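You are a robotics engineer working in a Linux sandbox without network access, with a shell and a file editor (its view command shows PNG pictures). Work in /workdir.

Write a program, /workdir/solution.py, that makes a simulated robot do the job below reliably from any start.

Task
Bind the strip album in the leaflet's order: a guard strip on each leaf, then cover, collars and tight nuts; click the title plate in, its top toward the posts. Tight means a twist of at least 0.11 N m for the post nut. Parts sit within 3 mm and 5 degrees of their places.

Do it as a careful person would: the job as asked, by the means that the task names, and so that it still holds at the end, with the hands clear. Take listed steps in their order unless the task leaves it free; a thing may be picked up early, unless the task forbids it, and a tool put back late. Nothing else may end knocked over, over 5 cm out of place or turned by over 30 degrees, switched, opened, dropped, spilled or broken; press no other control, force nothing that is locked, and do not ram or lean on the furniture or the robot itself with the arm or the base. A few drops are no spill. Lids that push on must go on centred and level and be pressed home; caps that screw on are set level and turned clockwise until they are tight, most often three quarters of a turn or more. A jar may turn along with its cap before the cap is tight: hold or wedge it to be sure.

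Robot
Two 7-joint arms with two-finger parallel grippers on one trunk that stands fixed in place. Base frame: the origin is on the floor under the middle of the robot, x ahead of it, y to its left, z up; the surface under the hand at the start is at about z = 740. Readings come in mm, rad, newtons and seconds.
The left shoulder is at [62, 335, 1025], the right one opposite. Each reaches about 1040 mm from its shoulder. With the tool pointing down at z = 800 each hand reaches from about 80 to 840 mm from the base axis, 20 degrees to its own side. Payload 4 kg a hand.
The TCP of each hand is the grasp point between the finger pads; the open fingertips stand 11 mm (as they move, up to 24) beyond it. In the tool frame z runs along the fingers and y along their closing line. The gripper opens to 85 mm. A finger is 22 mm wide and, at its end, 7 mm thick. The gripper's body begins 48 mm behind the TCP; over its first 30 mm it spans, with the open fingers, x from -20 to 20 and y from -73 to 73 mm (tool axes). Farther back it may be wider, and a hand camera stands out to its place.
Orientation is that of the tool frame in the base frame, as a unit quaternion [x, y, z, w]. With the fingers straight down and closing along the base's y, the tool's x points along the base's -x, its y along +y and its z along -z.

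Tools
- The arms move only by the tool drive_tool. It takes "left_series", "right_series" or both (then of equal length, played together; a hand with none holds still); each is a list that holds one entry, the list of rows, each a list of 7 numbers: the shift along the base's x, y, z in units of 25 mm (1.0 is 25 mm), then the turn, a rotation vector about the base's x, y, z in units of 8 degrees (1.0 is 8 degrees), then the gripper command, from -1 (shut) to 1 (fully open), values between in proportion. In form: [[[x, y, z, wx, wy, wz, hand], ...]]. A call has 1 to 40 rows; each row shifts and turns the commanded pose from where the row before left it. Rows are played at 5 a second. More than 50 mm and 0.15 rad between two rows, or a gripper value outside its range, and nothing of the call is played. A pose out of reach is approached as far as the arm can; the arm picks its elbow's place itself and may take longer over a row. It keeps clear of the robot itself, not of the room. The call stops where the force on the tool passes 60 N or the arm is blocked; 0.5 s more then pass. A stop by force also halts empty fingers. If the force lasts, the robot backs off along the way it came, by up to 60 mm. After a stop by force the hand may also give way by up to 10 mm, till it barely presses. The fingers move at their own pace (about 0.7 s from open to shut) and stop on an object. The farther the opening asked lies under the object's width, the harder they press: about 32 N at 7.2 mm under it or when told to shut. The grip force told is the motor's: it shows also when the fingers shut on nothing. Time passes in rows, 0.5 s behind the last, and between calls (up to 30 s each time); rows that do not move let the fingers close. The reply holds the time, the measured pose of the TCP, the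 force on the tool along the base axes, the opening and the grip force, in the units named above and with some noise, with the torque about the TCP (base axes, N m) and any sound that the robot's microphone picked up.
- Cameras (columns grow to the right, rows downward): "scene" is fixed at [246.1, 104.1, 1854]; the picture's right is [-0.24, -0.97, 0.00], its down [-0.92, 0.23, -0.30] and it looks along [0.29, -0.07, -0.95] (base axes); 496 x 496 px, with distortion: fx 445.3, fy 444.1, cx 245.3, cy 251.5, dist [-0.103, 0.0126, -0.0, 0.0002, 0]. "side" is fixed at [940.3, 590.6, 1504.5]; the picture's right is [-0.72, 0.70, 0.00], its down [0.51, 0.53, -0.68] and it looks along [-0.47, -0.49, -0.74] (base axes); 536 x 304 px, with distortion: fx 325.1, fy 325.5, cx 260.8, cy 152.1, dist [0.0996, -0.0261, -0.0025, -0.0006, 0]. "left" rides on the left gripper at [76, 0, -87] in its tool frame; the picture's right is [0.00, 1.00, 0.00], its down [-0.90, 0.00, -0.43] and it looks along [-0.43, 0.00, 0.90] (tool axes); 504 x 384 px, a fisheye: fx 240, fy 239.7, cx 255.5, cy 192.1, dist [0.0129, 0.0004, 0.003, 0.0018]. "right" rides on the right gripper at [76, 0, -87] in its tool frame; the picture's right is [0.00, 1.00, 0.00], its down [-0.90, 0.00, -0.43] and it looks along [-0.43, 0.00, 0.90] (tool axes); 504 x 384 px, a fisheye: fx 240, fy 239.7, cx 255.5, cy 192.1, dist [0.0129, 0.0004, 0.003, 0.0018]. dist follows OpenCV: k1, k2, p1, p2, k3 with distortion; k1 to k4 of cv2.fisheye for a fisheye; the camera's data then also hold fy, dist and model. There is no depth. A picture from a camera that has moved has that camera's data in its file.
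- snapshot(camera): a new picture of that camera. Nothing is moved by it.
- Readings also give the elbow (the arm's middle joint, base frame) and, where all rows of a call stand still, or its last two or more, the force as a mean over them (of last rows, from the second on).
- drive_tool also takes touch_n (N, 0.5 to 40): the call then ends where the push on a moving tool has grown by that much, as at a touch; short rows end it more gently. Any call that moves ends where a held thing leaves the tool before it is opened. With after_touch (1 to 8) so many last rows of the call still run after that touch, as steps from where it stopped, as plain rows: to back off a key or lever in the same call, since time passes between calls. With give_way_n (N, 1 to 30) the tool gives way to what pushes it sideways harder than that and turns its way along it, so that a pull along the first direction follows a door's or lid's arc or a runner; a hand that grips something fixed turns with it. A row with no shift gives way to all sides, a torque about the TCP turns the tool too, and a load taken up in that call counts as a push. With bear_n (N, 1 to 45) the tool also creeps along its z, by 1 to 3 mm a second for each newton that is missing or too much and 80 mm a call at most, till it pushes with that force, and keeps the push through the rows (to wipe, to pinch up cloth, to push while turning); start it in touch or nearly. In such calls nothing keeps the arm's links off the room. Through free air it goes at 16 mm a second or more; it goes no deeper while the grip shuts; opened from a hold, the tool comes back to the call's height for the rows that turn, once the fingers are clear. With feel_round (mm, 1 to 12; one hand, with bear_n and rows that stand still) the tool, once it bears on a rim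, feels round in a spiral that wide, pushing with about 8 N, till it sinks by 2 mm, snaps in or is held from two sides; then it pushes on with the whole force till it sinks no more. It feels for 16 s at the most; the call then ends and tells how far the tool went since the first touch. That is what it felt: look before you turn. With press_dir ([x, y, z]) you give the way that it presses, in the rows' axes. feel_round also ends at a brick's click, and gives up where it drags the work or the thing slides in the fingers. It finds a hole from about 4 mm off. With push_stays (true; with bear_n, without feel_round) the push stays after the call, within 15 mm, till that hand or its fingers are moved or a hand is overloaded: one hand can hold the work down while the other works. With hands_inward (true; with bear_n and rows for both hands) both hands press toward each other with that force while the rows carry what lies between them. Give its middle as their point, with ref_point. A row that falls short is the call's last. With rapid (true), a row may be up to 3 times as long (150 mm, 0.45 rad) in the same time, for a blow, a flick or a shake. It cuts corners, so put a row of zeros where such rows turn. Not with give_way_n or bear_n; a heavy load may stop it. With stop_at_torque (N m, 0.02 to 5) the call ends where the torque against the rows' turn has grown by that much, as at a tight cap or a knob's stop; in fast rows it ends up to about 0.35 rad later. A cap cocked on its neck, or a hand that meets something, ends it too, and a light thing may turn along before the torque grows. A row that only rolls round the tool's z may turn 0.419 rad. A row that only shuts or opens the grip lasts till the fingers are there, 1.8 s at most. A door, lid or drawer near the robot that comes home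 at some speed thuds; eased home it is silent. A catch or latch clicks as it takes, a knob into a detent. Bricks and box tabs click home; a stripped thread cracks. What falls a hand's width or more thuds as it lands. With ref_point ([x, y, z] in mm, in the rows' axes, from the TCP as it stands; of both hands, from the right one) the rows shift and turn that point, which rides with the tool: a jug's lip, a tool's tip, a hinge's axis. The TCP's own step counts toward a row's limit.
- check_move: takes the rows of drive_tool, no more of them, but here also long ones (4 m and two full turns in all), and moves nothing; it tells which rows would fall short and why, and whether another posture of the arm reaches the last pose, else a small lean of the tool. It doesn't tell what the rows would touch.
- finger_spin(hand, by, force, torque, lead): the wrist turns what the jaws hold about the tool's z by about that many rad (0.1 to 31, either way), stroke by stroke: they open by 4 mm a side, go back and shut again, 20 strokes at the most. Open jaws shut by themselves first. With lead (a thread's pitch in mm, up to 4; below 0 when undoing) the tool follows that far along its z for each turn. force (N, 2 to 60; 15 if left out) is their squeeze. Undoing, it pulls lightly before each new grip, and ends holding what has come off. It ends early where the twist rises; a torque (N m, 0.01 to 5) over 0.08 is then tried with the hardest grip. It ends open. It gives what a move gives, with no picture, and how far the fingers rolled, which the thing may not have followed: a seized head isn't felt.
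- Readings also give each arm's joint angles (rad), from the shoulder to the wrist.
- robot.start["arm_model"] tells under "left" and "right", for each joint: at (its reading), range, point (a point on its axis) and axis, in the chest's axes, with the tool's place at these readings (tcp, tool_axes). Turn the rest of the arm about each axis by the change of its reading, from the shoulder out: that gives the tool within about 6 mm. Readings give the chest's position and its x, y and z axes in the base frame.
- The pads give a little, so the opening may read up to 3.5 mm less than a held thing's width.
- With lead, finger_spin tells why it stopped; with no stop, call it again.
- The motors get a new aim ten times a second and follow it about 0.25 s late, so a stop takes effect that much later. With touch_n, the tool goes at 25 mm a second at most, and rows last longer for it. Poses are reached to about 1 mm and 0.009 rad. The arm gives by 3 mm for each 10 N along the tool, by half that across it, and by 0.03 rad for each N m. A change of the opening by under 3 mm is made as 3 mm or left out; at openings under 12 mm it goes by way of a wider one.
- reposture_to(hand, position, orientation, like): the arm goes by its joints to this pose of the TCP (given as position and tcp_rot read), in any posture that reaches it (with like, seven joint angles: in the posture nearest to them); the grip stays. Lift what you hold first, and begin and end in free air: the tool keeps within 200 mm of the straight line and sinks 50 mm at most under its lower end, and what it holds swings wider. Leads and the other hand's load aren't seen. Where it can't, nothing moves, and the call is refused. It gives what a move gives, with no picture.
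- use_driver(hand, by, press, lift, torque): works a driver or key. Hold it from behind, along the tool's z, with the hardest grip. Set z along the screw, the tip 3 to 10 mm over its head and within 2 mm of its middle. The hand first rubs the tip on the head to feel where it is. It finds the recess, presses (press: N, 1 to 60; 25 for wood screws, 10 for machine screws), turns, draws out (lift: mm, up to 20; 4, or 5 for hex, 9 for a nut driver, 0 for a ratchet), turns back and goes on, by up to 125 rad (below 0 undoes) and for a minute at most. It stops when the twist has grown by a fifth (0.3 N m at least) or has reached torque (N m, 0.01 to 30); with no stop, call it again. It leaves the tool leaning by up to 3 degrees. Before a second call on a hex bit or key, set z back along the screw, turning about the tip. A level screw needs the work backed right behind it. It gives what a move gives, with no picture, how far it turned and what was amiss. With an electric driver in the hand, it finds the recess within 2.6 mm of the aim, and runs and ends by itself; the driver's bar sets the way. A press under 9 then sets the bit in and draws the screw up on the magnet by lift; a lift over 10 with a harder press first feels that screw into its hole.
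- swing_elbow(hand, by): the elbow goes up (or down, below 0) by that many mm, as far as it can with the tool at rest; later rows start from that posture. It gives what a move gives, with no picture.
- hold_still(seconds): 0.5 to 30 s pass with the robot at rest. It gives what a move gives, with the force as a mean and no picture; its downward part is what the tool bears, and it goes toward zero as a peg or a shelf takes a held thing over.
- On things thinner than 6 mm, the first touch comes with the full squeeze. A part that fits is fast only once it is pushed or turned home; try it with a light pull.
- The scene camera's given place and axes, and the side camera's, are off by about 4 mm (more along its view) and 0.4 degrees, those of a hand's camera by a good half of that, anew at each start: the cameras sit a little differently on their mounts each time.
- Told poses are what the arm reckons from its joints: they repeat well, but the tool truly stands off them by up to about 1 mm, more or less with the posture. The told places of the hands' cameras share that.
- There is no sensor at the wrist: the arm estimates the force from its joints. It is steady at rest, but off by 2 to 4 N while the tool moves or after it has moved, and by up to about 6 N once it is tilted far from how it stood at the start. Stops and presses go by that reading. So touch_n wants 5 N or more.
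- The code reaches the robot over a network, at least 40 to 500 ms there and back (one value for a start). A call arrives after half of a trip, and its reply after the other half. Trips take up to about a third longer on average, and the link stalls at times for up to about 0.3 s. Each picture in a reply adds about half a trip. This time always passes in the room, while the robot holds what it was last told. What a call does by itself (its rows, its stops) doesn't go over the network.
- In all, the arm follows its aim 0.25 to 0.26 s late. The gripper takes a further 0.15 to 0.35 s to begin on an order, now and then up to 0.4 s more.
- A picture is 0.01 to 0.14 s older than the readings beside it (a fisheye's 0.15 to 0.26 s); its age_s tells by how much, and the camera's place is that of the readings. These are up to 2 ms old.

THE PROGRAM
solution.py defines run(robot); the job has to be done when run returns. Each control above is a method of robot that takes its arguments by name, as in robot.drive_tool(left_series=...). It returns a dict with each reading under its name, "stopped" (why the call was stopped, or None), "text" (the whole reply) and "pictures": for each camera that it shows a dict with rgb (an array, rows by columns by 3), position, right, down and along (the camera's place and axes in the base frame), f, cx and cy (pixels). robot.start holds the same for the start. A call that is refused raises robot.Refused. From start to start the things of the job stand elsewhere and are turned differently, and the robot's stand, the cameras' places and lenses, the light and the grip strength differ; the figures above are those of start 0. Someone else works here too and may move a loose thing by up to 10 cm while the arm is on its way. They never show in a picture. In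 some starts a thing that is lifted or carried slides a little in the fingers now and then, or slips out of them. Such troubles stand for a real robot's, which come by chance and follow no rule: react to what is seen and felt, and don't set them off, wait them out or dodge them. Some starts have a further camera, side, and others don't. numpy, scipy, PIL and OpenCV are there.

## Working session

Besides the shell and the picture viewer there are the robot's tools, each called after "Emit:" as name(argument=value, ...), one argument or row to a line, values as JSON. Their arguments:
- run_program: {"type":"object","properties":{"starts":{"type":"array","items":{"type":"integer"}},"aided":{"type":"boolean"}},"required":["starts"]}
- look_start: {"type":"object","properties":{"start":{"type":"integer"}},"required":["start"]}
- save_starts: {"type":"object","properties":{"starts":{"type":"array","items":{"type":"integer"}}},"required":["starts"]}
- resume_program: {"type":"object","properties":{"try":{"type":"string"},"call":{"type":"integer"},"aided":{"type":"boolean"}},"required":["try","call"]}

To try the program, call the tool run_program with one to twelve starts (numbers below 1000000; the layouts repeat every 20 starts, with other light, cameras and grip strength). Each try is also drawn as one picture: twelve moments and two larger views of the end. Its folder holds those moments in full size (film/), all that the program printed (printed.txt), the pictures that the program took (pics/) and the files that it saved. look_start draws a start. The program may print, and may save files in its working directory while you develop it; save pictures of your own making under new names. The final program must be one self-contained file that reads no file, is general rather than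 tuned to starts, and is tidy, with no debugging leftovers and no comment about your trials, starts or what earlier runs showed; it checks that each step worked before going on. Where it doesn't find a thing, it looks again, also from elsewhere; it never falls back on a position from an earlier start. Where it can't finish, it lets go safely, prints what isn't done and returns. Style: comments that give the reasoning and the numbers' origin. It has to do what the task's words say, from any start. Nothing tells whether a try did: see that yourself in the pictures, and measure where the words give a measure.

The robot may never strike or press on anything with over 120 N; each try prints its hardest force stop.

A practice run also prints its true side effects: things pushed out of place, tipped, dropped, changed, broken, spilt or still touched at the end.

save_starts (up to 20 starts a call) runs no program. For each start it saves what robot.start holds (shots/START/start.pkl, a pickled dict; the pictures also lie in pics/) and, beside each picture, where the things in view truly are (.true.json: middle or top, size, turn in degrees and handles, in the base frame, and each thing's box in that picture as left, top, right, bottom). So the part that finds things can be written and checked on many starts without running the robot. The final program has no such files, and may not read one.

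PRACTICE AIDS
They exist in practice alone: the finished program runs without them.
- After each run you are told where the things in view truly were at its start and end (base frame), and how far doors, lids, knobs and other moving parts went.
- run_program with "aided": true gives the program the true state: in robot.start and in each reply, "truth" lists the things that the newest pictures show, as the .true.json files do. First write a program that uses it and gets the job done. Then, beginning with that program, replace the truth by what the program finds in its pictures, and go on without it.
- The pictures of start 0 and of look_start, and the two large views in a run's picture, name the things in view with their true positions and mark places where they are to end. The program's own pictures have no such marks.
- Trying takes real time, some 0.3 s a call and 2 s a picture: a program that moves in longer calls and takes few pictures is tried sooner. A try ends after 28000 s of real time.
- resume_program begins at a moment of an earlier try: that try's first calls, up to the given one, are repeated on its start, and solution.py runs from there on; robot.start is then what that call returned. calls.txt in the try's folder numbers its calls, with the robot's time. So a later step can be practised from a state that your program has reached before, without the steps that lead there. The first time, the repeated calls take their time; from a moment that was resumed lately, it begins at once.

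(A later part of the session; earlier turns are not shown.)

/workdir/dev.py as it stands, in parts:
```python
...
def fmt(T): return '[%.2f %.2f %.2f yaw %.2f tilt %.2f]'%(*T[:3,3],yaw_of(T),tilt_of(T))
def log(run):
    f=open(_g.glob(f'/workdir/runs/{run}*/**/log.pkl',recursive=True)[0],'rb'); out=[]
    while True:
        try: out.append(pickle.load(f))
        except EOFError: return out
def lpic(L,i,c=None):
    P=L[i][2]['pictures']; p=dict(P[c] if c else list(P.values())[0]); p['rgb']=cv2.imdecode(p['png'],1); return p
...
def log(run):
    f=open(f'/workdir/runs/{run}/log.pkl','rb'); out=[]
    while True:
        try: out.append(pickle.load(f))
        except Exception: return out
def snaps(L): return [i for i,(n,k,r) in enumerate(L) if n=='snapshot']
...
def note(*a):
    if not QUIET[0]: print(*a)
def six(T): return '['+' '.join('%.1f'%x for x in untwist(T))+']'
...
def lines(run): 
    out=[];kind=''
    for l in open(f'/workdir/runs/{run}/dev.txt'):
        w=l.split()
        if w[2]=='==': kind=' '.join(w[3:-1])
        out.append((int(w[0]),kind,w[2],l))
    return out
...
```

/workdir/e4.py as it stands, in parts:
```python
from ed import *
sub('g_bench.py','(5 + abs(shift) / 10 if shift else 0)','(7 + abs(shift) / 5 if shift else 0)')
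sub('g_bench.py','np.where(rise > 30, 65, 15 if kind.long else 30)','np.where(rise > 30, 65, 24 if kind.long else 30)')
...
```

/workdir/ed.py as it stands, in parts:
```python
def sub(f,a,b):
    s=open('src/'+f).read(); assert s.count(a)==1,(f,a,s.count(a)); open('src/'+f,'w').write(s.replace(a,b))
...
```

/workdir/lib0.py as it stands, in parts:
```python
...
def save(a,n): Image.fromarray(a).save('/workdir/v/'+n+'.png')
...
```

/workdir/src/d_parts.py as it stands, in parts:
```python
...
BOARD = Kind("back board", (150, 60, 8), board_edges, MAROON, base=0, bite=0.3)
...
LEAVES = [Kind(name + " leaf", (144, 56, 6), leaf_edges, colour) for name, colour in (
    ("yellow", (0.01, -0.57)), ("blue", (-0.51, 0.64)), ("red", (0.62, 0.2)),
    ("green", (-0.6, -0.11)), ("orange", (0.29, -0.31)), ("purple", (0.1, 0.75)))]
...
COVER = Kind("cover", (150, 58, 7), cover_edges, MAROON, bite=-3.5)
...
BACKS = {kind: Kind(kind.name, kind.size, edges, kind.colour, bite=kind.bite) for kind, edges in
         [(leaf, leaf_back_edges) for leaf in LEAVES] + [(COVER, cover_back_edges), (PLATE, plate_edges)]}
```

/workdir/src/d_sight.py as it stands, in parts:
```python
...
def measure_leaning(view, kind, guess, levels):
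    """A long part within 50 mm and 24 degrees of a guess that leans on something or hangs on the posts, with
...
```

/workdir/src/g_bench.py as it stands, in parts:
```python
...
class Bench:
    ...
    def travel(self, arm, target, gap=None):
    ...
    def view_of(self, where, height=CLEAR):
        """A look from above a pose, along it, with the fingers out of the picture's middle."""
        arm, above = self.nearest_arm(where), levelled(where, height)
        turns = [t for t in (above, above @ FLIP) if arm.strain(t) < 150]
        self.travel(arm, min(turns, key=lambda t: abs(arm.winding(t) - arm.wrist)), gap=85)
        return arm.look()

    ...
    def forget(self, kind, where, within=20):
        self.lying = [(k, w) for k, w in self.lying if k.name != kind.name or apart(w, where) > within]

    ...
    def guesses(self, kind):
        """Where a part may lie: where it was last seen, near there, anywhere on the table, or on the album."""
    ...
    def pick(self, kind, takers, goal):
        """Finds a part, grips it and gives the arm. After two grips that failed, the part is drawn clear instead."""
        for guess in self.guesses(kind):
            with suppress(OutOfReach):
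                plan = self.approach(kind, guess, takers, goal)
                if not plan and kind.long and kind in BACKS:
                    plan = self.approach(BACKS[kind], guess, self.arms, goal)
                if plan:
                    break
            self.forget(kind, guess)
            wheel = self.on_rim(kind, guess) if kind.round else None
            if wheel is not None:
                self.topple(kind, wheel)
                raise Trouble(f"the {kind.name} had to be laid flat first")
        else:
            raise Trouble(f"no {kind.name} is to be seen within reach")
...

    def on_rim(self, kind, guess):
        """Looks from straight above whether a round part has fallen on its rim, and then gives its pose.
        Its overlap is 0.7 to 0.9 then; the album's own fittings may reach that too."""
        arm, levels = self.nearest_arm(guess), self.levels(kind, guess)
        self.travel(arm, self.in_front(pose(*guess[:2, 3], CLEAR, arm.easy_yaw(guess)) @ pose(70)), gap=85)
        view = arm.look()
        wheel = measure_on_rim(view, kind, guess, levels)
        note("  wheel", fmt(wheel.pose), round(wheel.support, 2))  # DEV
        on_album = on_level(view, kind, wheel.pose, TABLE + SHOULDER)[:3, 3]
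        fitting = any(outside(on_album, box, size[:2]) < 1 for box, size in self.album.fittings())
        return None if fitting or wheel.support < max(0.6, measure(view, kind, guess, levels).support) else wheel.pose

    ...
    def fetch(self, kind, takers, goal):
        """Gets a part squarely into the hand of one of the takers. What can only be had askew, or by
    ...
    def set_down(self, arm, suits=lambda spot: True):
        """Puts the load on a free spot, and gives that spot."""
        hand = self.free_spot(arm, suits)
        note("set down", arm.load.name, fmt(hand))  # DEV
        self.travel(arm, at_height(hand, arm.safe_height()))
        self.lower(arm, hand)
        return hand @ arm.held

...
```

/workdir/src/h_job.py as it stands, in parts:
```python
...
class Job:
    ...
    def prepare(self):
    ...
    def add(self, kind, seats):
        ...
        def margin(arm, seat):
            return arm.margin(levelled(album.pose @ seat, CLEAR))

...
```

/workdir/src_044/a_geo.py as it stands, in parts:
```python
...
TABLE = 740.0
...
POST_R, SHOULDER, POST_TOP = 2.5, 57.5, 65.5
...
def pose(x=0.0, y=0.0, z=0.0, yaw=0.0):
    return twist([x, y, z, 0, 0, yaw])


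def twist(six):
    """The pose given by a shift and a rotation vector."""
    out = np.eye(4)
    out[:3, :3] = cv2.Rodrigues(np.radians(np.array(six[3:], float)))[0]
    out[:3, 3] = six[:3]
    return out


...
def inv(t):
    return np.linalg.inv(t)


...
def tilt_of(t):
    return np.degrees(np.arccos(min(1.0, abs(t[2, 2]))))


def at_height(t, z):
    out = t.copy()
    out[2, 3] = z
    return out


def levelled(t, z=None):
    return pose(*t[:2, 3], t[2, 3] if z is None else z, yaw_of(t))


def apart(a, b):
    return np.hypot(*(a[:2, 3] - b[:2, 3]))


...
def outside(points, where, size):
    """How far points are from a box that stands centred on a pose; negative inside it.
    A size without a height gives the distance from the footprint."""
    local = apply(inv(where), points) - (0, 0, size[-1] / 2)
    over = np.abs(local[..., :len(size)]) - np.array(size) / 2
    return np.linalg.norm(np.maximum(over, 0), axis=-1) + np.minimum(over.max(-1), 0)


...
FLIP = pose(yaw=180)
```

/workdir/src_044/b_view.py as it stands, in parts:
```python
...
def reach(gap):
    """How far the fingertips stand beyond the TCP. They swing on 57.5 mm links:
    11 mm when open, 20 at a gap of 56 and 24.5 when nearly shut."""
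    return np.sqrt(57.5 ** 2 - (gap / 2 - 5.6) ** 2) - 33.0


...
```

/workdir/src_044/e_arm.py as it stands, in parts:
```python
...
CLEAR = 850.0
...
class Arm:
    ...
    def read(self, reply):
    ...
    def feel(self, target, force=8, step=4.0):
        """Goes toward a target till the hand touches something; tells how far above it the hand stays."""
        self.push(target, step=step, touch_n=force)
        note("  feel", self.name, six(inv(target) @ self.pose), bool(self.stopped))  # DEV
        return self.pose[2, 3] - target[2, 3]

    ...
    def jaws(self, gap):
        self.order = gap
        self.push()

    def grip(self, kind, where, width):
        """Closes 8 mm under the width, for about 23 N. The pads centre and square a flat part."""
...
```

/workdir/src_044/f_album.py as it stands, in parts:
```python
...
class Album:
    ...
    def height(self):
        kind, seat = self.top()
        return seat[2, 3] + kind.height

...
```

```bash
cd /workdir; for s in 38 62 90 135; do echo == $s; grep "DROP\|handed\|FAILED\|OK\|TROUBLE\|STOP\|agree\|drag" runs/048_start$s/dev.txt | cut -c1-110; done; python - <<'E'
from dev import *
ims=[]
for s in (38,62,90,135):
    run=f'048_start{s}'; L=log(run); S=snaps(L)
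    d=[i for i,k,w,l in lines(run) if w=='DROP'][-1]
    S=[i for i in S if i>d]
    for i in (S[0],S[1],S[2]):
        im=lpic(L,i)['rgb'][30:290,20:484].copy(); cv2.putText(im,f'{s}:{i}',(4,14),0,0.5,(0,255,255),1); ims.append(im)
save(np.vstack([np.hstack(ims[i:i+3]) for i in range(0,12,3)]),'s')
E
```

```text
== 38
43 132s   agree [597.5 -262.4 750.1 y-95.9 t0.0] 0.9
48 143s DROP yellow leaf 0 (10.368694303946961, 10.528819148476172)
58 166s   agree [389.1 -11.6 749.9 y11.1 t0.0] 1.0
69 190s   handed [-1.4 0.1 -18.5 1.7 0.2 0.0] [35.0 -0.0 -11.3 -0.0 -0.0 -180.0] 56.0 [-0.391, 1.203, -0.602, 
81 224s   agree [597.9 -264.2 750.0 y85.2 t0.0] 0.5
98 253s OK yellow leaf 0
104 270s   agree [369.3 104.0 749.4 y-93.3 t0.0] 1.4
113 290s   handed [-1.3 0.3 -11.8 -1.2 -0.7 0.0] [34.2 -0.0 -11.7 0.0 0.0 180.0] 56.0 [-0.11, 1.079, -0.218, 2
119 308s DROP blue leaf 1 (-7.795276758289184, 55)
127 322s   agree [426.6 -91.6 745.7 y9.0 t0.4] 0.2
130 327s TROUBLE the blue leaf is not in the fingers
138 343s   agree [426.4 -87.9 745.6 y9.4 t0.5] 0.4
141 348s TROUBLE the blue leaf is not in the fingers
149 369s   agree [425.3 -86.2 745.5 y9.6 t0.5] 0.7
149 369s   drag [72.7 -42.0 0.0 0.0 0.0 -0.0] [0.39 0.21 0.1 ]
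161 391s TROUBLE the blue leaf had to be drawn clear first
168 400s   agree [504.8 -121.7 743.2 y8.2 t9.5] 0.3
177 420s   handed [0.2 0.3 -18.5 0.1 -13.0 179.4] [-35.1 0.0 -11.5 0.0 0.0 0.0] 56.0 [-0.213, 1.112, -0.356, 2
189 450s   agree [370.4 106.9 749.9 y-94.7 t0.0] 0.1
205 476s OK blue leaf 3
209 487s   agree [510.1 -254.0 749.9 y-96.0 t0.0] 0.3
214 498s DROP red leaf 0 (-11.431157978165608, 2.916574478085874)
231 531s   agree [421.0 -37.0 783.3 y-173.8 t54.7] 0.2
235 537s TROUBLE the red leaf is not in the fingers
241 549s   agree [421.6 -41.4 784.0 y-173.7 t56.4] 0.4
244 554s TROUBLE the red leaf is not in the fingers
249 564s   agree [422.6 -43.5 782.1 y-172.0 t50.0] 0.1
249 564s   drag [0.0 -84.0 0.0 0.0 0.0 -0.0] [0.27 0.06 0.  ]
260 587s TROUBLE the red leaf had to be drawn clear first
275 622s   agree [422.5 -48.6 784.1 y-172.2 t57.1] 0.5
279 629s TROUBLE the red leaf is not in the fingers
284 638s   agree [423.3 -53.9 783.9 y-171.7 t54.9] 0.4
286 642s TROUBLE something is in the way of the red leaf
291 647s   agree [423.5 -54.8 783.4 y-171.8 t55.8] 0.9
291 647s   drag [0.0 84.0 0.0 0.0 0.0 0.0] [0.38 0.14 0.01]
302 669s TROUBLE the red leaf had to be drawn clear first
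349 785s TROUBLE no red leaf is to be seen within reach
349 785s FAILED red leaf
== 62
42 126s   agree [592.0 -152.6 750.0 y-89.1 t0.0] 0.8
47 137s DROP yellow leaf 0 (-13.576764910391987, 4.903196461331337)
69 186s   agree [589.4 -29.4 773.0 y178.7 t63.4] 1.2
72 192s TROUBLE the yellow leaf is not in the fingers
80 214s   agree [587.5 -39.0 772.0 y173.1 t57.5] 1.4
82 219s TROUBLE something is in the way of the yellow leaf
86 223s   agree [586.9 -40.9 770.3 y173.9 t56.0] 0.7
86 223s   drag [-42.0 72.7 0.0 0.0 0.0 0.0] [0.4  0.22 0.07]
98 246s TROUBLE the yellow leaf had to be drawn clear first
168 416s TROUBLE no yellow leaf is to be seen within reach
168 416s FAILED yellow leaf
== 90
40 125s   agree [506.1 -138.9 750.1 y-81.4 t0.0] 0.5
45 136s DROP yellow leaf 0 (12.291320208168786, -0.07398256274664483)
95 274s TROUBLE no yellow leaf is to be seen within reach
95 274s FAILED yellow leaf
== 135
39 121s   agree [710.2 -133.8 750.1 y-86.5 t0.0] 0.4
44 132s DROP yellow leaf 0 (7.890456264326085, 0.8322027943846759)
77 224s   agree [535.5 -143.3 750.2 y-86.5 t0.0] 0.6
88 250s TROUBLE the album was not where it had been
92 257s   agree [533.6 -144.3 750.1 y-85.6 t0.0] 0.5
103 282s TROUBLE the album was not where it had been
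107 289s   agree [533.8 -144.6 750.1 y-85.3 t0.0] 0.5
118 315s TROUBLE the album was not where it had been
122 322s   agree [533.8 -143.7 750.1 y-84.9 t0.0] 0.3
133 348s TROUBLE the album was not where it had been
137 354s   agree [534.9 -143.5 749.9 y-85.5 t0.0] 0.5
148 380s TROUBLE the album was not where it had been
152 387s   agree [534.3 -143.2 750.2 y-85.7 t0.0] 0.7
164 414s TROUBLE the album was not where it had been
168 421s   agree [534.1 -144.2 749.9 y-85.5 t0.0] 0.2
179 447s TROUBLE the album was not where it had been
183 453s   agree [534.0 -143.1 750.1 y-85.1 t0.0] 0.6
194 479s TROUBLE the album was not where it had been
194 479s FAILED yellow leaf
```

View /workdir/v/s.png

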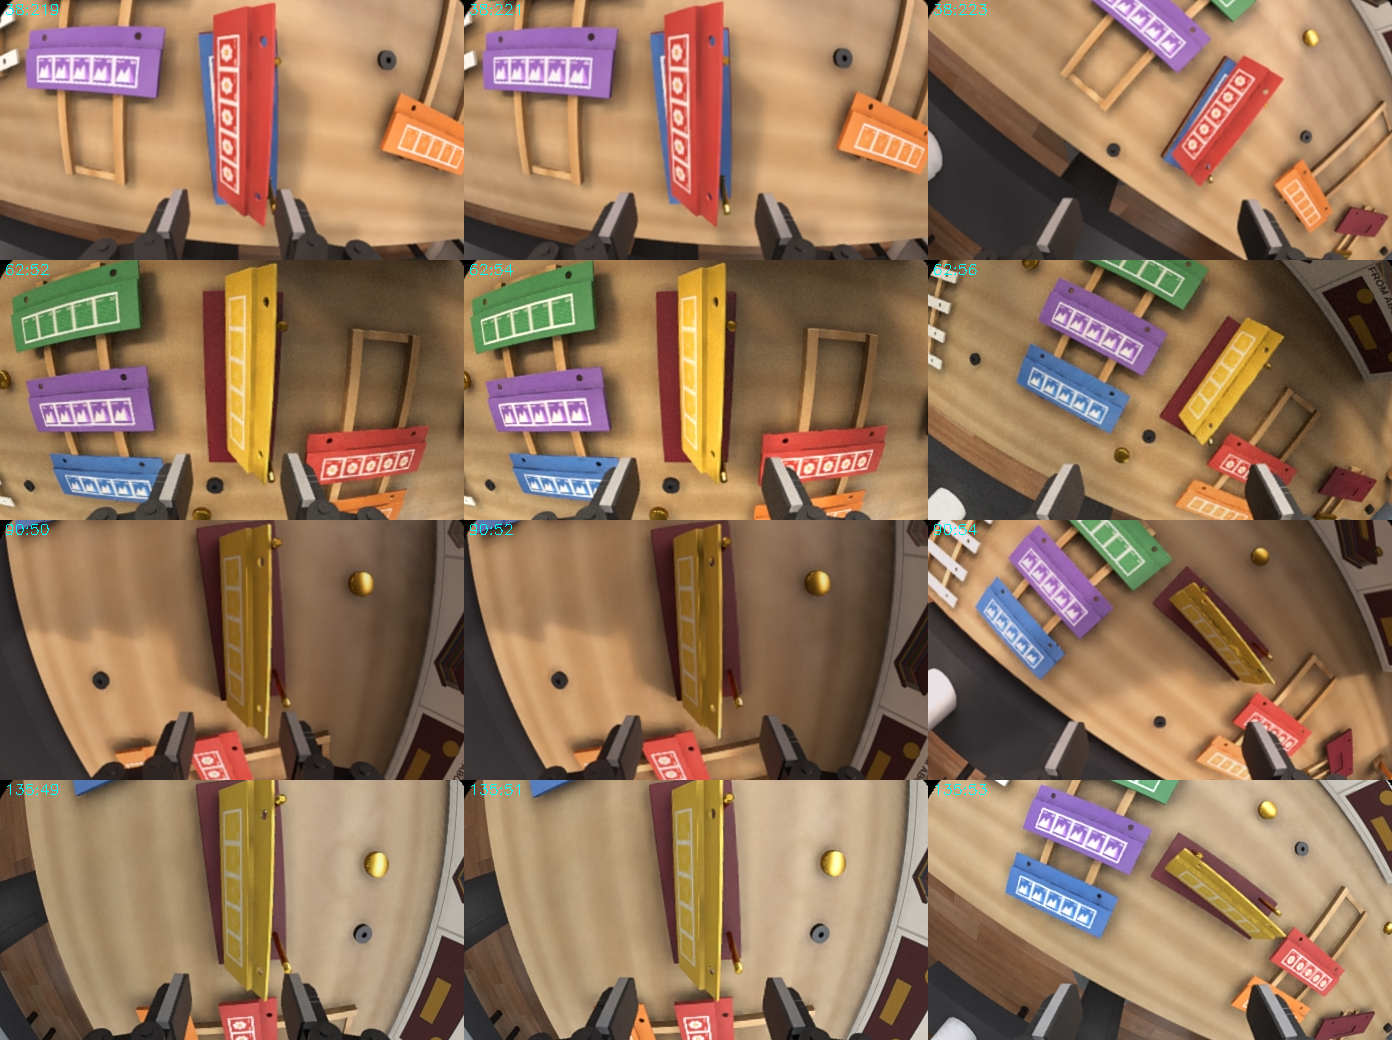

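```bash
cd /workdir && cat > e_tmp.py <<'E'
from ed import *
sub('g_bench.py','''        for guess in self.guesses(kind):
            with suppress(OutOfReach):
''','''        for guess in self.guesses(kind):
            leaning = self.against_posts(kind, guess) if kind in LEAVES + [COVER] else None
            if leaning is not None:
                guess = self.lay_flat(kind, leaning)
            with suppress(OutOfReach):
''')
sub('g_bench.py','if not plan and kind.long and kind in BACKS:','if not plan and kind in LEAVES + [COVER]:')
sub('g_bench.py','''    def on_rim(self, kind, guess):''','''    def against_posts(self, kind, guess):
        """Looks from the album's front whether a part that fell there has slid off the posts' tips and
        stands against them, and then gives its pose. Above 35 degrees no finger gets under its low edge."""
        album = self.album
        if outside(guess[:3, 3], album.pose, BOARD.size[:2]) > 20:
            return None
        view = self.view_of(album.pose @ pose(0, -70), CLEAR + 10)
        found = measure_leaning(view, kind, album.pose @ twist([0, 5, album.height() + 26, 68, 0, 0]), [TABLE + album.height()])
        note("  posts", fmt(found.pose), six(inv(album.pose) @ found.pose), round(found.support, 2))  # DEV
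        steep = found.pose[2, 1] > np.sin(np.radians(35)) and outside(found.pose[:3, 3], album.pose, BOARD.size[:2]) < 0
        return found.pose if found.support and steep else None

    def lay_flat(self, kind, where):
        """Pinches a steep part by its faces, between the posts, and lets it go at a slant on a free spot,
        where it falls on its back. Gives that spot; meanwhile the arm knows the part as it will lie."""
        slant = np.clip(tilt_of(where), 48, 60)
        tips = levelled(where @ pose((inv(where) @ self.album.pose)[0, 3] / 2, 3, kind.height / 2))
        hand = tips @ twist([0, 0, 0, slant - 90, 0, 0]) @ pose(z=reach(kind.height))
        arm = max(self.arms, key=lambda arm: min(arm.margin(hand @ pose(z=40)), 0) - apart(arm.pose, hand) / 100)
        hand = min((hand, hand @ FLIP), key=arm.strain)
        self.travel(arm, hand @ pose(z=40), gap=30)
        arm.feel(hand)
        self.forget(kind, where, 100)
        arm.grip(kind, where, kind.height)
        arm.held = inv(arm.pose) @ levelled(where @ pose(0, -kind.width / 2)) @ pose(0, kind.width / 2)
        return self.set_down(arm)

    def on_rim(self, kind, guess):''')
E
python e_tmp.py; python - <<'E'
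from dev import *
import glob,re
# reach of a hand that leans toward the posts' side, for the boards of all layouts
class A(Arm):
    def __init__(s,n): s.side=n; s.shoulder=np.array([62,335.*n,1025])
for x,y,yaw in [(622,49,-88),(578,-69,-97),(594,-69,-97),(410,-40,-170),(475,-78,-39),(584,-1,-173),(603,26,77),(440,29,-91)]:
    out=[]
    for sl in (48,60,75,90):
        h=pose(x,y,778,yaw)@pose(0,5)@twist([0,0,0,sl-90,0,0])@pose(z=24)
        out.append([round(max(A(n).margin(t) for n in (1,-1))) for t in (h,h@pose(z=40),at_height(h,865))])
    print(x,y,yaw,out)
E
```

```text
622 49 -88 [[-103, -128, -106], [-52, -73, -58], [19, 5, 10], [95, 89, 84]]
578 -69 -97 [[-47, -72, -50], [3, -18, -4], [71, 57, 62], [143, 137, 133]]
594 -69 -97 [[-62, -87, -65], [-12, -33, -19], [56, 42, 47], [129, 123, 119]]
410 -40 -170 [[153, 156, 163], [161, 167, 183], [189, 202, 201], [195, 195, 195]]
475 -78 -39 [[88, 109, 88], [85, 101, 85], [156, 141, 146], [224, 224, 224]]
584 -1 -173 [[172, 173, 169], [165, 165, 158], [143, 141, 134], [110, 104, 100]]
603 26 77 [[169, 147, 179], [180, 184, 180], [179, 181, 179], [110, 104, 99]]
440 29 -91 [[52, 27, 49], [101, 81, 94], [168, 154, 159], [179, 179, 179]]
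```

```bash
cd /workdir && cat > e_tmp.py <<'E'
s=open('src/g_bench.py').read()
a=s.index('    def lay_flat'); b=s.index('    def on_rim')
s=s[:a]+'''    def lay_flat(self, kind, where):
        """Pinches a steep part by the upper half of its faces, the hand leaning with it as far as it reaches.
        Let go 30 degrees off upright, it falls on its back. Meanwhile it is known as it will lie; that pose is given."""
        def lack(way):
            arm, hand = way
            return max(0.0, -arm.margin(hand @ pose(z=40))) - tilt_of(hand) / 10 + apart(arm.pose, hand) / 1000

        hands = [levelled(where @ pose(0, 13, kind.height / 2)) @ twist([0, 0, 0, -lean, 0, 0]) @ pose(z=reach(kind.height) - 10)
                 for lean in np.linspace(0, min(40, 90 - tilt_of(where)), 9)]
        arm, hand = min(itertools.product(self.arms, hands), key=lack)
        flat = hand @ twist([0, 0, -reach(kind.height) - 3 - kind.width / 2, 30, 0, 0]) @ pose(0, kind.width / 2)
        hand = min((hand, hand @ FLIP), key=arm.strain)
        self.travel(arm, hand @ pose(z=40), gap=36)
        arm.feel(hand)
        self.forget(kind, where, 100)
        arm.grip(kind, where, kind.height)
        arm.held = inv(hand) @ flat
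        return self.set_down(arm)

'''+s[b:]
open('src/g_bench.py','w').write(s)
E
python e_tmp.py; cat > xh2.py <<'E'
def experiment(job):
    import random as rd
    rd.seed(sum(R.start['right_position'])+R.start['pictures']['scene']['f']); b=job.bench; job.prepare(); z=8
    for n,kind in enumerate(LEAVES+[COVER]):
        try:
            arm=b.fetch(kind,b.arms,job.album.pose)
            off=(rd.choice((-1,1))*rd.uniform(4,12),rd.uniform(-4,25))
            spot=job.album.pose@pose(*off,POST_TOP+12,rd.uniform(-5,5))
            b.travel(arm,spot@inv(arm.held)); w=arm.order; arm.jaws(85); note('DROP',kind.name,np.round(off)); arm.jaws(w)
        except Trouble as t: note('  (',t)
        for i in range(6):
            try: job.add(kind,[pose(z=z)]); note('OK',kind.name,i); z+=6; break
            except Trouble as t:
                note('TROUBLE',t)
                if 'to be seen' in str(t) or i==5: note('FAILED',kind.name); return
LAST=460
E
./x.sh < xh2.py
```

```text
2050 solution.py
```

Emit:
run_program(
  starts=[38,62,90,135],
  aided=true,
)

```text
start 38: the program ran to its end; ended at 445 s after 204 calls; force stops 0; side effects: none; picture: runs/049_start38/film.png
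truly, at the start (base frame, mm): album back board middle [410.0, -40.0, 773.0], turned -170.0 degrees; yellow album leaf middle [597.0, -263.0, 753.0], turned -96.0 degrees; guard strip middle [456.0, 263.0, 752.0], turned -81.0 degrees; blue album leaf middle [370.0, 104.0, 753.0], turned -93.0 degrees; guard strip middle [500.0, 270.0, 752.0], turned -81.0 degrees; red album leaf middle [511.0, -254.0, 753.0], turned -96.0 degrees; guard strip middle [544.0, 277.0, 752.0], turned -81.0 degrees; green album leaf middle [544.0, 95.0, 753.0], turned -93.0 degrees; guard strip middle [589.0, 284.0, 752.0], turned -81.0 degrees; orange album leaf middle [424.0, -245.0, 753.0], turned -96.0 degrees; guard strip middle [633.0, 292.0, 752.0], turned -81.0 degrees; purple album leaf middle [457.0, 99.0, 753.0], turned -93.0 degrees; guard strip middle [678.0, 299.0, 752.0], turned -81.0 degrees; album cover middle [482.0, -425.0, 753.0], turned -65.0 degrees; post collar middle [405.0, -124.0, 743.0], turned 20.0 degrees; post collar middle [298.0, 32.0, 743.0], turned -132.0 degrees
truly, at the end (base frame, mm): album back board middle [409.0, -41.0, 773.0], turned -170.0 degrees; yellow album leaf middle [409.0, -40.0, 751.0], turned -170.0 degrees; guard strip middle [456.0, 263.0, 752.0], turned -81.0 degrees; blue album leaf middle [336.0, 7.0, 743.0], turned -171.0 degrees; guard strip middle [500.0, 270.0, 752.0], turned -81.0 degrees; red album leaf middle [510.0, -254.0, 753.0], turned -96.0 degrees; guard strip middle [544.0, 277.0, 752.0], turned -81.0 degrees; green album leaf middle [545.0, 94.0, 753.0], turned -93.0 degrees; guard strip middle [589.0, 284.0, 752.0], turned -81.0 degrees; orange album leaf middle [424.0, -245.0, 753.0], turned -96.0 degrees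; guard strip middle [633.0, 292.0, 752.0], turned -81.0 degrees; purple album leaf middle [458.0, 101.0, 753.0], turned -93.0 degrees; guard strip middle [678.0, 299.0, 752.0], turned -81.0 degrees; album cover middle [482.0, -425.0, 753.0], turned -65.0 degrees; post collar middle [405.0, -124.0, 743.0], turned 20.0 degrees; post collar middle [279.0, 38.0, 743.0], turned -143.0 degrees

start 62: the program ran to its end; ended at 581 s after 269 calls; force stops 0; side effects: none; picture: runs/049_start62/film.png
truly, at the start (base frame, mm): album back board middle [576.0, -25.0, 773.0], turned 178.0 degrees; yellow album leaf middle [593.0, -153.0, 753.0], turned -89.0 degrees; guard strip middle [410.0, 420.0, 752.0], turned -87.0 degrees; blue album leaf middle [483.0, 124.0, 753.0], turned -91.0 degrees; guard strip middle [455.0, 422.0, 752.0], turned -87.0 degrees; red album leaf middle [506.0, -155.0, 753.0], turned -89.0 degrees; guard strip middle [500.0, 425.0, 752.0], turned -87.0 degrees; green album leaf middle [657.0, 122.0, 753.0], turned -91.0 degrees; guard strip middle [545.0, 427.0, 752.0], turned -87.0 degrees; orange album leaf middle [419.0, -156.0, 753.0], turned -89.0 degrees; guard strip middle [590.0, 429.0, 752.0], turned -87.0 degrees; purple album leaf middle [570.0, 123.0, 753.0], turned -91.0 degrees; guard strip middle [634.0, 431.0, 752.0], turned -87.0 degrees; album cover middle [563.0, -373.0, 753.0], turned -78.0 degrees; post collar middle [449.0, 284.0, 743.0], turned 10.0 degrees; post collar middle [470.0, 5.0, 743.0], turned 28.0 degrees
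truly, at the end (base frame, mm): album back board middle [577.0, -20.0, 773.0], turned 177.0 degrees; yellow album leaf middle [577.0, -20.0, 751.0], turned 177.0 degrees; guard strip middle [410.0, 420.0, 752.0], turned -87.0 degrees; blue album leaf middle [577.0, -20.0, 757.0], turned 177.0 degrees; guard strip middle [455.0, 422.0, 752.0], turned -87.0 degrees; red album leaf middle [482.0, 61.0, 743.0], turned 179.0 degrees; guard strip middle [500.0, 425.0, 752.0], turned -87.0 degrees; green album leaf middle [657.0, 122.0, 753.0], turned -91.0 degrees; guard strip middle [545.0, 427.0, 752.0], turned -87.0 degrees; orange album leaf middle [418.0, -157.0, 753.0], turned -89.0 degrees; guard strip middle [590.0, 429.0, 752.0], turned -87.0 degrees; purple album leaf middle [569.0, 142.0, 753.0], turned -101.0 degrees; guard strip middle [634.0, 431.0, 752.0], turned -87.0 degrees; album cover middle [563.0, -373.0, 753.0], turned -78.0 degrees; post collar middle [449.0, 284.0, 743.0], turned 10.0 degrees; post collar middle [470.0, 5.0, 743.0], turned 28.0 degrees

start 90: the program ran to its end; ended at 750 s after 341 calls; force stops 0; side effects: none; picture: runs/049_start90/film.png
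truly, at the start (base frame, mm): album back board middle [455.0, 30.0, 773.0], turned -90.0 degrees; yellow album leaf middle [506.0, -139.0, 753.0], turned -81.0 degrees; guard strip middle [251.0, 413.0, 752.0], turned -89.0 degrees; blue album leaf middle [290.0, 225.0, 753.0], turned -99.0 degrees; guard strip middle [296.0, 414.0, 752.0], turned -89.0 degrees; red album leaf middle [420.0, -152.0, 753.0], turned -81.0 degrees; guard strip middle [341.0, 415.0, 752.0], turned -89.0 degrees; green album leaf middle [462.0, 197.0, 753.0], turned -99.0 degrees; guard strip middle [386.0, 416.0, 752.0], turned -89.0 degrees; orange album leaf middle [334.0, -165.0, 753.0], turned -81.0 degrees; guard strip middle [431.0, 417.0, 752.0], turned -89.0 degrees; purple album leaf middle [376.0, 211.0, 753.0], turned -99.0 degrees; guard strip middle [476.0, 418.0, 752.0], turned -89.0 degrees; album cover middle [470.0, -350.0, 753.0], turned -107.0 degrees; post collar middle [307.0, -12.0, 743.0], turned -109.0 degrees; post collar middle [263.0, -176.0, 743.0], turned 111.0 degrees
truly, at the end (base frame, mm): album back board middle [459.0, 30.0, 773.0], turned -90.0 degrees; yellow album leaf middle [459.0, 30.0, 751.0], turned -90.0 degrees; guard strip middle [251.0, 413.0, 752.0], turned -89.0 degrees; blue album leaf middle [459.0, 30.0, 757.0], turned -90.0 degrees; guard strip middle [296.0, 414.0, 752.0], turned -89.0 degrees; red album leaf middle [459.0, 31.0, 763.0], turned -90.0 degrees; guard strip middle [341.0, 415.0, 752.0], turned -89.0 degrees; green album leaf middle [459.0, 31.0, 769.0], turned -90.0 degrees; guard strip middle [386.0, 416.0, 752.0], turned -89.0 degrees; orange album leaf middle [459.0, 31.0, 775.0], turned -90.0 degrees;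 guard strip middle [431.0, 417.0, 752.0], turned -89.0 degrees; purple album leaf middle [458.0, 30.0, 781.0], turned -90.0 degrees; guard strip middle [476.0, 418.0, 752.0], turned -89.0 degrees; album cover middle [458.0, 30.0, 788.0], turned -90.0 degrees; post collar middle [307.0, -12.0, 743.0], turned -109.0 degrees; post collar middle [263.0, -176.0, 743.0], turned 111.0 degrees

start 135: the program ran to its end; ended at 736 s after 332 calls; force stops 0; side effects: none; picture: runs/049_start135/film.png
truly, at the start (base frame, mm): album back board middle [622.0, 49.0, 773.0], turned -88.0 degrees; yellow album leaf middle [710.0, -134.0, 753.0], turned -87.0 degrees; guard strip middle [612.0, 412.0, 752.0], turned -95.0 degrees; blue album leaf middle [513.0, 209.0, 753.0], turned -84.0 degrees; guard strip middle [657.0, 408.0, 752.0], turned -95.0 degrees; red album leaf middle [623.0, -138.0, 753.0], turned -87.0 degrees; guard strip middle [701.0, 404.0, 752.0], turned -95.0 degrees; green album leaf middle [686.0, 228.0, 753.0], turned -84.0 degrees; guard strip middle [746.0, 399.0, 752.0], turned -95.0 degrees; orange album leaf middle [536.0, -143.0, 753.0], turned -87.0 degrees; guard strip middle [791.0, 395.0, 752.0], turned -95.0 degrees; purple album leaf middle [599.0, 218.0, 753.0], turned -84.0 degrees; guard strip middle [836.0, 391.0, 752.0], turned -95.0 degrees; album cover middle [581.0, -344.0, 753.0], turned -58.0 degrees; post collar middle [451.0, -254.0, 743.0], turned -130.0 degrees; post collar middle [729.0, -7.0, 743.0], turned -159.0 degrees
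truly, at the end (base frame, mm): album back board middle [622.0, 49.0, 773.0], turned -87.0 degrees; yellow album leaf middle [621.0, 49.0, 751.0], turned -87.0 degrees; guard strip middle [612.0, 412.0, 752.0], turned -95.0 degrees; blue album leaf middle [622.0, 49.0, 757.0], turned -87.0 degrees; guard strip middle [657.0, 408.0, 752.0], turned -95.0 degrees; red album leaf middle [622.0, 49.0, 763.0], turned -87.0 degrees; guard strip middle [701.0, 404.0, 752.0], turned -95.0 degrees; green album leaf middle [622.0, 49.0, 769.0], turned -87.0 degrees; guard strip middle [746.0, 399.0, 752.0], turned -95.0 degrees; orange album leaf middle [622.0, 49.0, 775.0], turned -88.0 degrees; guard strip middle [791.0, 395.0, 752.0], turned -95.0 degrees; purple album leaf middle [622.0, 49.0, 781.0], turned -87.0 degrees; guard strip middle [836.0, 391.0, 752.0], turned -95.0 degrees; album cover middle [621.0, 49.0, 788.0], turned -88.0 degrees; post collar middle [451.0, -254.0, 743.0], turned -130.0 degrees; post collar middle [729.0, -7.0, 743.0], turned -159.0 degrees
```

```bash
cd /workdir; for s in 38 62 90 135; do echo == $s; grep "DROP\|handed\|FAILED\|OK\|TROUBLE\|STOP\|s   posts\|drag" runs/049_start$s/dev.txt | sed 's/posts \[[^t]*t/posts t/' | cut -c1-90; done; awk '$1>=108 && $1<=150' runs/049_start38/dev.txt | cut -c1-120 | grep -v "plan\|mark"; python - <<'E'
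from dev import *
ims=[]
for s in (38,62):
    run=f'049_start{s}'; L=log(run); S=snaps(L)
    d=[i for i,k,w,l in lines(run) if w=='DROP'][-1]
    S=[i for i in S if i>d]
    for i in S[:6]:
        im=lpic(L,i)['rgb'][30:290,20:484].copy(); cv2.putText(im,f'{s}:{i}',(4,14),0,0.5,(0,255,255),1); ims.append(im)
save(np.vstack([np.hstack(ims[i:i+3]) for i in range(0,12,3)]),'s')
E
```

```text
== 38
47 142s DROP yellow leaf [ 8. 22.]
52 149s   posts t68.0] [0.0 5.0 34.0 68.0 -0.0 0.0] 0.0
69 189s   handed [0.6 -0.3 -19.9 0.5 -1.4 -179.2] [-35.1 0.0 -12.3 0.0 0.0 0.0] 56.0 [-0.7
98 247s OK yellow leaf 0
110 276s DROP blue leaf [ 6. 12.]
115 283s   posts t68.0] [-0.0 5.0 40.0 68.0 -0.0 0.0] 0.0
135 325s TROUBLE the blue leaf is not in the fingers
146 344s TROUBLE the blue leaf is not in the fingers
150 350s   posts t68.0] [-0.0 5.0 40.0 68.0 -0.0 0.0] 0.0
156 362s   drag [-36.4 21.0 0.0 0.0 0.0 0.0] [0.57 0.41 0.34]
167 382s TROUBLE the blue leaf had to be drawn clear first
176 396s TROUBLE something is in the way of the blue leaf
185 411s TROUBLE something is in the way of the blue leaf
192 422s   drag [-42.0 0.0 0.0 0.0 0.0 0.0] [0.34 0.28 0.26]
203 441s TROUBLE the blue leaf had to be drawn clear first
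203 441s FAILED blue leaf
== 62
46 136s DROP yellow leaf [-11.  12.]
51 142s   posts t68.0] [-0.0 5.0 34.0 68.0 0.0 0.0] 0.0
67 181s   handed [-0.8 0.2 -19.9 0.3 -0.3 -0.2] [35.0 -0.0 -11.2 0.0 0.0 180.0] 56.0 [-0.2
95 242s OK yellow leaf 0
106 267s DROP blue leaf [-11.   2.]
111 273s   posts t1.6] [-12.9 -11.4 14.8 -1.6 0.5 0.6] 0.96
119 286s TROUBLE the blue leaf is not in the fingers
153 349s OK blue leaf 1
164 372s DROP red leaf [-6. 15.]
169 379s   posts t68.0] [0.0 5.0 46.0 68.0 0.0 -0.0] 0.0
181 404s   posts t68.0] [0.0 5.0 46.0 68.0 0.0 -0.0] 0.0
190 426s TROUBLE the red leaf is not in the fingers
214 482s TROUBLE something is in the way of the red leaf
221 494s   drag [-36.4 21.0 0.0 0.0 0.0 0.0] [0.63 0.53 0.57]
232 513s TROUBLE the red leaf had to be drawn clear first
241 528s TROUBLE something is in the way of the red leaf
250 543s TROUBLE something is in the way of the red leaf
257 554s   drag [-84.0 0.0 0.0 0.0 0.0 0.0] [0.55 0.54 0.47]
268 575s TROUBLE the red leaf had to be drawn clear first
268 575s FAILED red leaf
== 90
47 138s DROP yellow leaf [10.  3.]
52 145s   posts t65.8] [7.6 1.7 32.3 65.7 -3.4 -3.1] 0.91
80 203s OK yellow leaf 0
90 231s DROP blue leaf [-5. 15.]
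95 238s   posts t68.0] [0.0 5.0 40.0 68.0 0.0 0.0] 0.0
111 277s   handed [-1.3 0.0 -17.1 -0.1 0.6 -179.9] [34.5 0.0 -11.4 0.0 0.0 0.0] 56.0 [-0.0
140 341s OK blue leaf 0
149 358s DROP red leaf [12. -0.]
154 365s   posts t0.3] [13.5 -10.3 20.1 -0.1 -0.3 0.2] 0.95
175 405s OK red leaf 0
184 430s DROP green leaf [-7. -0.]
189 437s   posts t44.1] [-7.4 -1.6 44.9 44.1 0.7 -0.3] 0.96
216 494s OK green leaf 0
226 517s DROP orange leaf [-4. 10.]
231 524s   posts t45.7] [-4.3 7.4 51.1 45.7 -1.0 0.1] 0.97
259 586s OK orange leaf 0
268 611s DROP purple leaf [ 9. 13.]
273 618s   posts t30.5] [9.7 0.4 52.4 30.5 0.5 -0.0] 0.97
304 678s OK purple leaf 0
314 706s DROP cover [ 9. -3.]
319 713s   posts t68.0] [0.0 5.0 70.0 68.0 -0.0 -0.0] 0.0
340 745s OK cover 0
== 135
44 132s DROP yellow leaf [6. 5.]
49 139s   posts t69.9] [3.6 4.5 32.8 69.8 -4.1 -3.1] 0.92
78 215s OK yellow leaf 0
88 237s DROP blue leaf [-6.  3.]
93 244s   posts t63.3] [-4.5 1.3 37.8 63.3 2.4 2.4] 0.98
120 299s OK blue leaf 0
131 322s DROP red leaf [ 5. 24.]
136 329s   posts t70.3] [5.8 11.3 45.6 70.3 -0.3 0.6] 0.88
164 401s OK red leaf 0
174 424s DROP green leaf [12.  3.]
179 430s   posts t43.9] [13.4 -3.5 45.0 43.9 0.7 0.8] 0.96
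208 498s OK green leaf 0
217 515s DROP orange leaf [-10.  20.]
222 522s   posts t68.7] [-10.8 19.1 52.4 68.7 -0.2 -0.0] 0.87
250 581s OK orange leaf 0
259 598s DROP purple leaf [-10.  -2.]
264 604s   posts t0.9] [-13.2 -12.5 36.5 -0.3 0.9 1.8] 0.9
284 636s OK purple leaf 0
294 658s DROP cover [-4. 15.]
299 664s   posts t26.3] [-6.2 4.5 57.3 26.3 0.4 0.2] 0.91
331 731s OK cover 0
108 271s   grip right blue leaf 56.0 [0.1 0.0 -11.7 0.0 0.0 0.0]
110 276s DROP blue leaf [ 6. 12.]
111 278s   ( the blue leaf is not in the fingers
111 278s == blue leaf 0
115 283s   leaning blue leaf [409.6 -44.5 785.8 y-6.2 t85.0] 0.39 206
115 283s   posts [409.6 -46.1 780.0 y-170.3 t68.0] [-0.0 5.0 40.0 68.0 -0.0 0.0] 0.0
117 286s   measure blue leaf [393.0 -50.5 749.5 y-170.4 t2.6] 0.47 287
117 286s   leaning blue leaf [442.1 -12.3 797.8 y-170.4 t11.8] 0.43 223
119 290s   measure blue leaf [406.8 -50.3 761.3 y-171.3 t4.1] 0.5 189
119 290s   leaning blue leaf [394.1 -5.8 778.0 y-169.6 t24.1] 0.55 161
125 300s   leaf [408.4 -42.1 750.0 y9.0 t0.0] 0.83 [ 0.66 43.35]
125 300s   leaf [408.8 -41.2 754.0 y-170.3 t0.0] 0.83 [ 0.66 43.39]
125 300s around blue leaf [(0.77, '[396.4 9.9 750.0 y9.0 t0.0]'), (0.76, '[396.1 9.4 754.0 y-170.3 t0.0]'), (-0.17, '[46
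128 314s   measure blue leaf [397.3 10.7 747.3 y9.5 t12.4] 0.49 288
128 314s   leaning blue leaf [397.2 10.7 747.5 y9.5 t14.0] 0.51 288
130 317s   measure blue leaf [397.4 9.8 745.4 y9.6 t18.7] 0.79 189
132 319s   measure blue leaf [397.7 10.0 746.2 y9.6 t20.3] 0.79 187
132 319s   agree [397.7 10.0 746.2 y9.6 t20.3] 0.3
134 323s   feel left [-0.4 0.0 0.3 0.3 0.2 -0.1] False
135 325s TROUBLE the blue leaf is not in the fingers
135 325s == blue leaf 0
139 331s   measure blue leaf [397.3 10.1 747.7 y9.4 t13.3] 0.51 286
139 331s   leaning blue leaf [397.2 10.2 748.0 y9.3 t14.2] 0.49 285
141 335s   measure blue leaf [397.6 9.2 745.9 y9.3 t19.2] 0.78 185
143 338s   measure blue leaf [397.8 9.3 746.5 y9.4 t19.8] 0.79 187
143 338s   agree [397.8 9.3 746.5 y9.4 t19.8] 0.3
145 342s   feel left [0.1 0.7 -0.4 -0.1 -0.2 -0.1] False
146 344s TROUBLE the blue leaf is not in the fingers
146 344s == blue leaf 0
150 350s   leaning blue leaf [389.4 -25.8 745.9 y9.9 t17.7] 0.45 286
150 350s   posts [409.6 -46.1 780.0 y-170.3 t68.0] [-0.0 5.0 40.0 68.0 -0.0 0.0] 0.0
```

View /workdir/v/s.png

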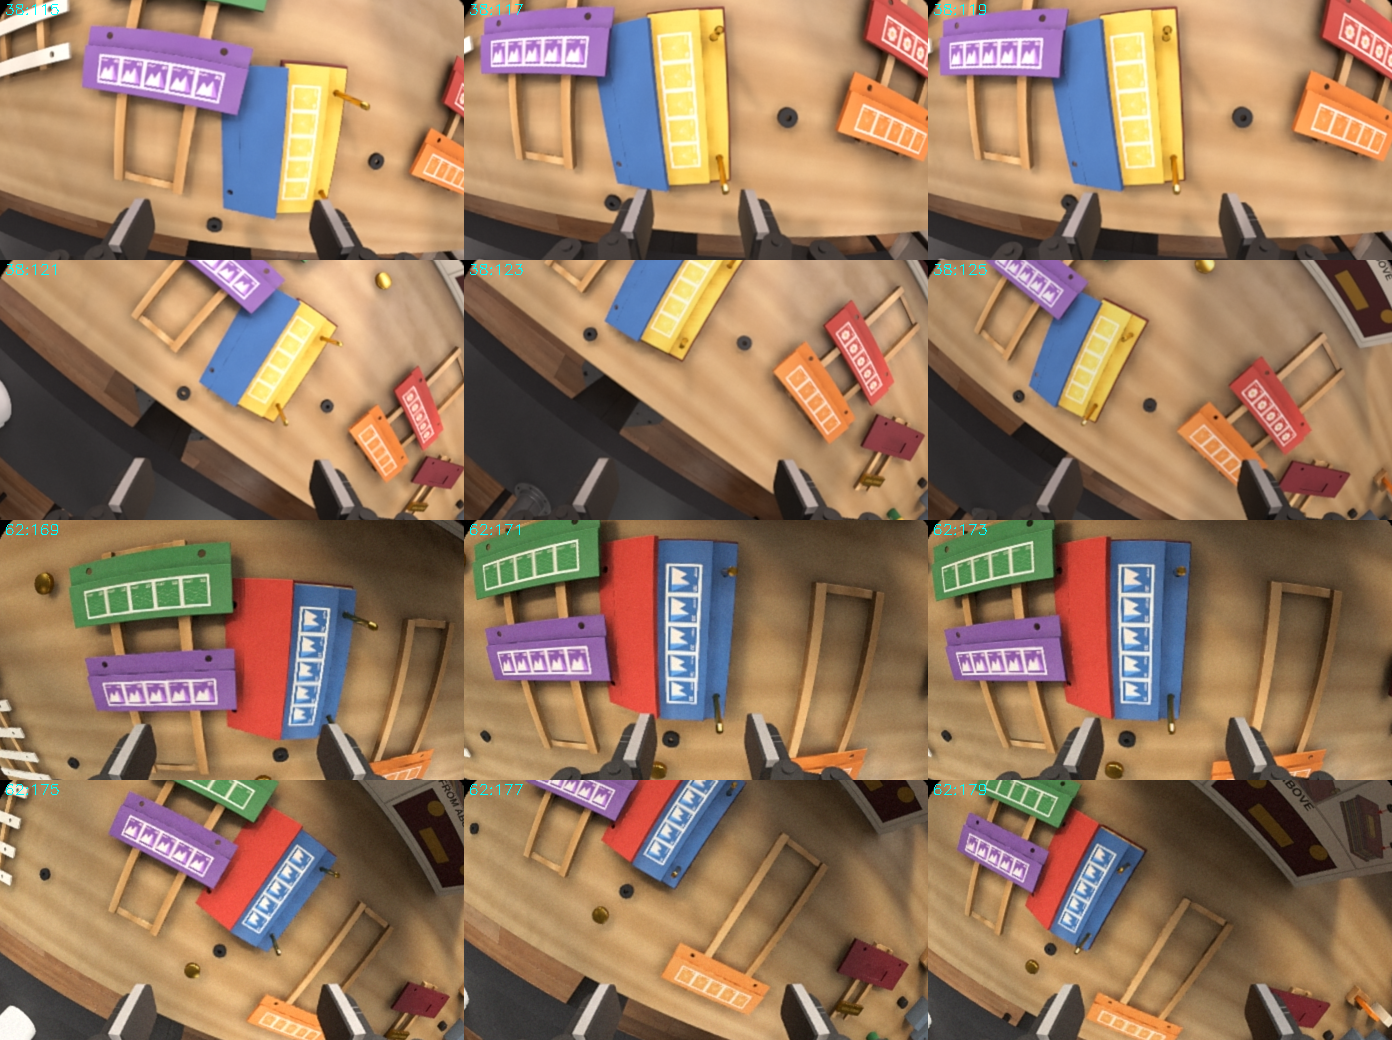

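```bash
cd /workdir; cp -r src src_049; awk '$1<=77' runs/048_start135/dev.txt | grep "s   leaf \|around\|agree" | cut -c1-130; grep -n "def find_leaves" -A22 src/d_sight.py; grep -n "find_leaves" src/g_bench.py | cut -c1-170
```

```text
18 46s   leaf [510.0 208.0 750.0 y-85.5 t0.0] 0.97 [  0.57 217.02]
18 46s   leaf [710.0 -136.0 750.0 y-85.5 t0.0] 0.85 [ 0.64 43.77]
18 46s   leaf [598.0 220.0 750.0 y-85.5 t0.0] 0.88 [  0.43 267.47]
18 46s   leaf [622.0 -140.0 750.0 y-85.5 t0.0] 0.85 [0.6  2.77]
18 46s   leaf [682.0 232.0 750.0 y-81.0 t0.0] 0.83 [  0.39 133.42]
18 46s   leaf [534.0 -144.0 750.0 y-85.5 t0.0] 0.97 [ 0.69 25.32]
39 121s   agree [710.2 -133.8 750.1 y-86.5 t0.0] 0.4
57 154s around yellow leaf [(0.32, '[634.7 60.8 750.0 y-90.0 t0.0]'), (0.19, '[680.4 -9.1 748.0 y-92.2 t0.0]'), (0.16, '[561.1 170
73 191s   leaf [510.0 208.0 750.0 y-85.5 t0.0] 0.98 [  0.56 217.1 ]
73 191s   leaf [618.0 -136.0 750.0 y-85.5 t0.0] 0.86 [0.6  2.73]
73 191s   leaf [594.0 220.0 750.0 y-85.5 t0.0] 0.85 [  0.43 267.57]
73 191s   leaf [682.0 228.0 750.0 y-85.5 t0.0] 0.8 [  0.39 133.  ]
73 191s   leaf [534.0 -144.0 750.0 y-85.5 t0.0] 0.97 [ 0.69 25.13]
73 191s   leaf [766.0 400.0 750.0 y85.5 t0.0] 0.7 [ 0.32 20.31]
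77 224s   agree [535.5 -143.3 750.2 y-86.5 t0.0] 0.6
81:def find_leaves(kinds, views, where, half, taken):
82-    """Leaves as pairs of kind and pose. One in the sun may be as pale as the wood, so they are told
83-    by their outline and print, which two views must bear out. The colours are then dealt out among
84-    them, each leaf's hue coming from the view in which it is the least washed out."""
85-    model, leaves, hues = kinds[0], [], []
86-    finds = [found for tone in [kind.tone for kind in kinds] + [white] for found in sight(
87-        views, model.contour, model.turns(90, 4), tone, where, half, 8 if tone is white else 3, taken, 4)]
88-    for _, rough, seen in sorted(finds, key=lambda found: -found[0]):
89-        if all(outside(rough[:3, 3], leaf, model.size[:2]) > 0 for leaf in leaves):
90-            fits = [(view, match(view, model, [p, p @ FLIP], [4, 4, 3, 2, 2, 3])) for view, p in seen]
91-            tints = [tint(view, found.pose) for view, found in fits if found.support > FOUND]
92-            if len(tints) >= 2:
93-                leaves.append(rough)
94-                hues.append(max(tints)[1])
95-                note("  leaf", fmt(rough), sorted(round(float(f.support), 2) for _, f in fits)[-2], np.round(max(tints), 2))  # DEV
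96-    errors = np.abs(wrap(np.subtract.outer([HUES[kind.name] for kind in kinds], hues)))
97-    return [(kinds[i], leaves[j]) for i, j in zip(*linear_sum_assignment(np.minimum(errors, 40) ** 2)) if errors[i, j] < 35]
98-
99-
100-# The leaflet is an A3 sheet that leans back by 35 degrees. Its frame is at the middle of its
101-# foot, with x pointing behind it; SHEET is the frame of its face, with y up the slope.
102-SHEET = pose(yaw=-90) @ twist([0, 0, 0, 55, 0, 0])
103-
110:        self.lying, doubtful = leaves and find_leaves(leaves, views, middle @ pose(z=RAIL), half, taken), []
147:        leaves = [leaf for area in areas if kind in LEAVES for leaf in find_leaves(kinds, views, *area, taken)]
```

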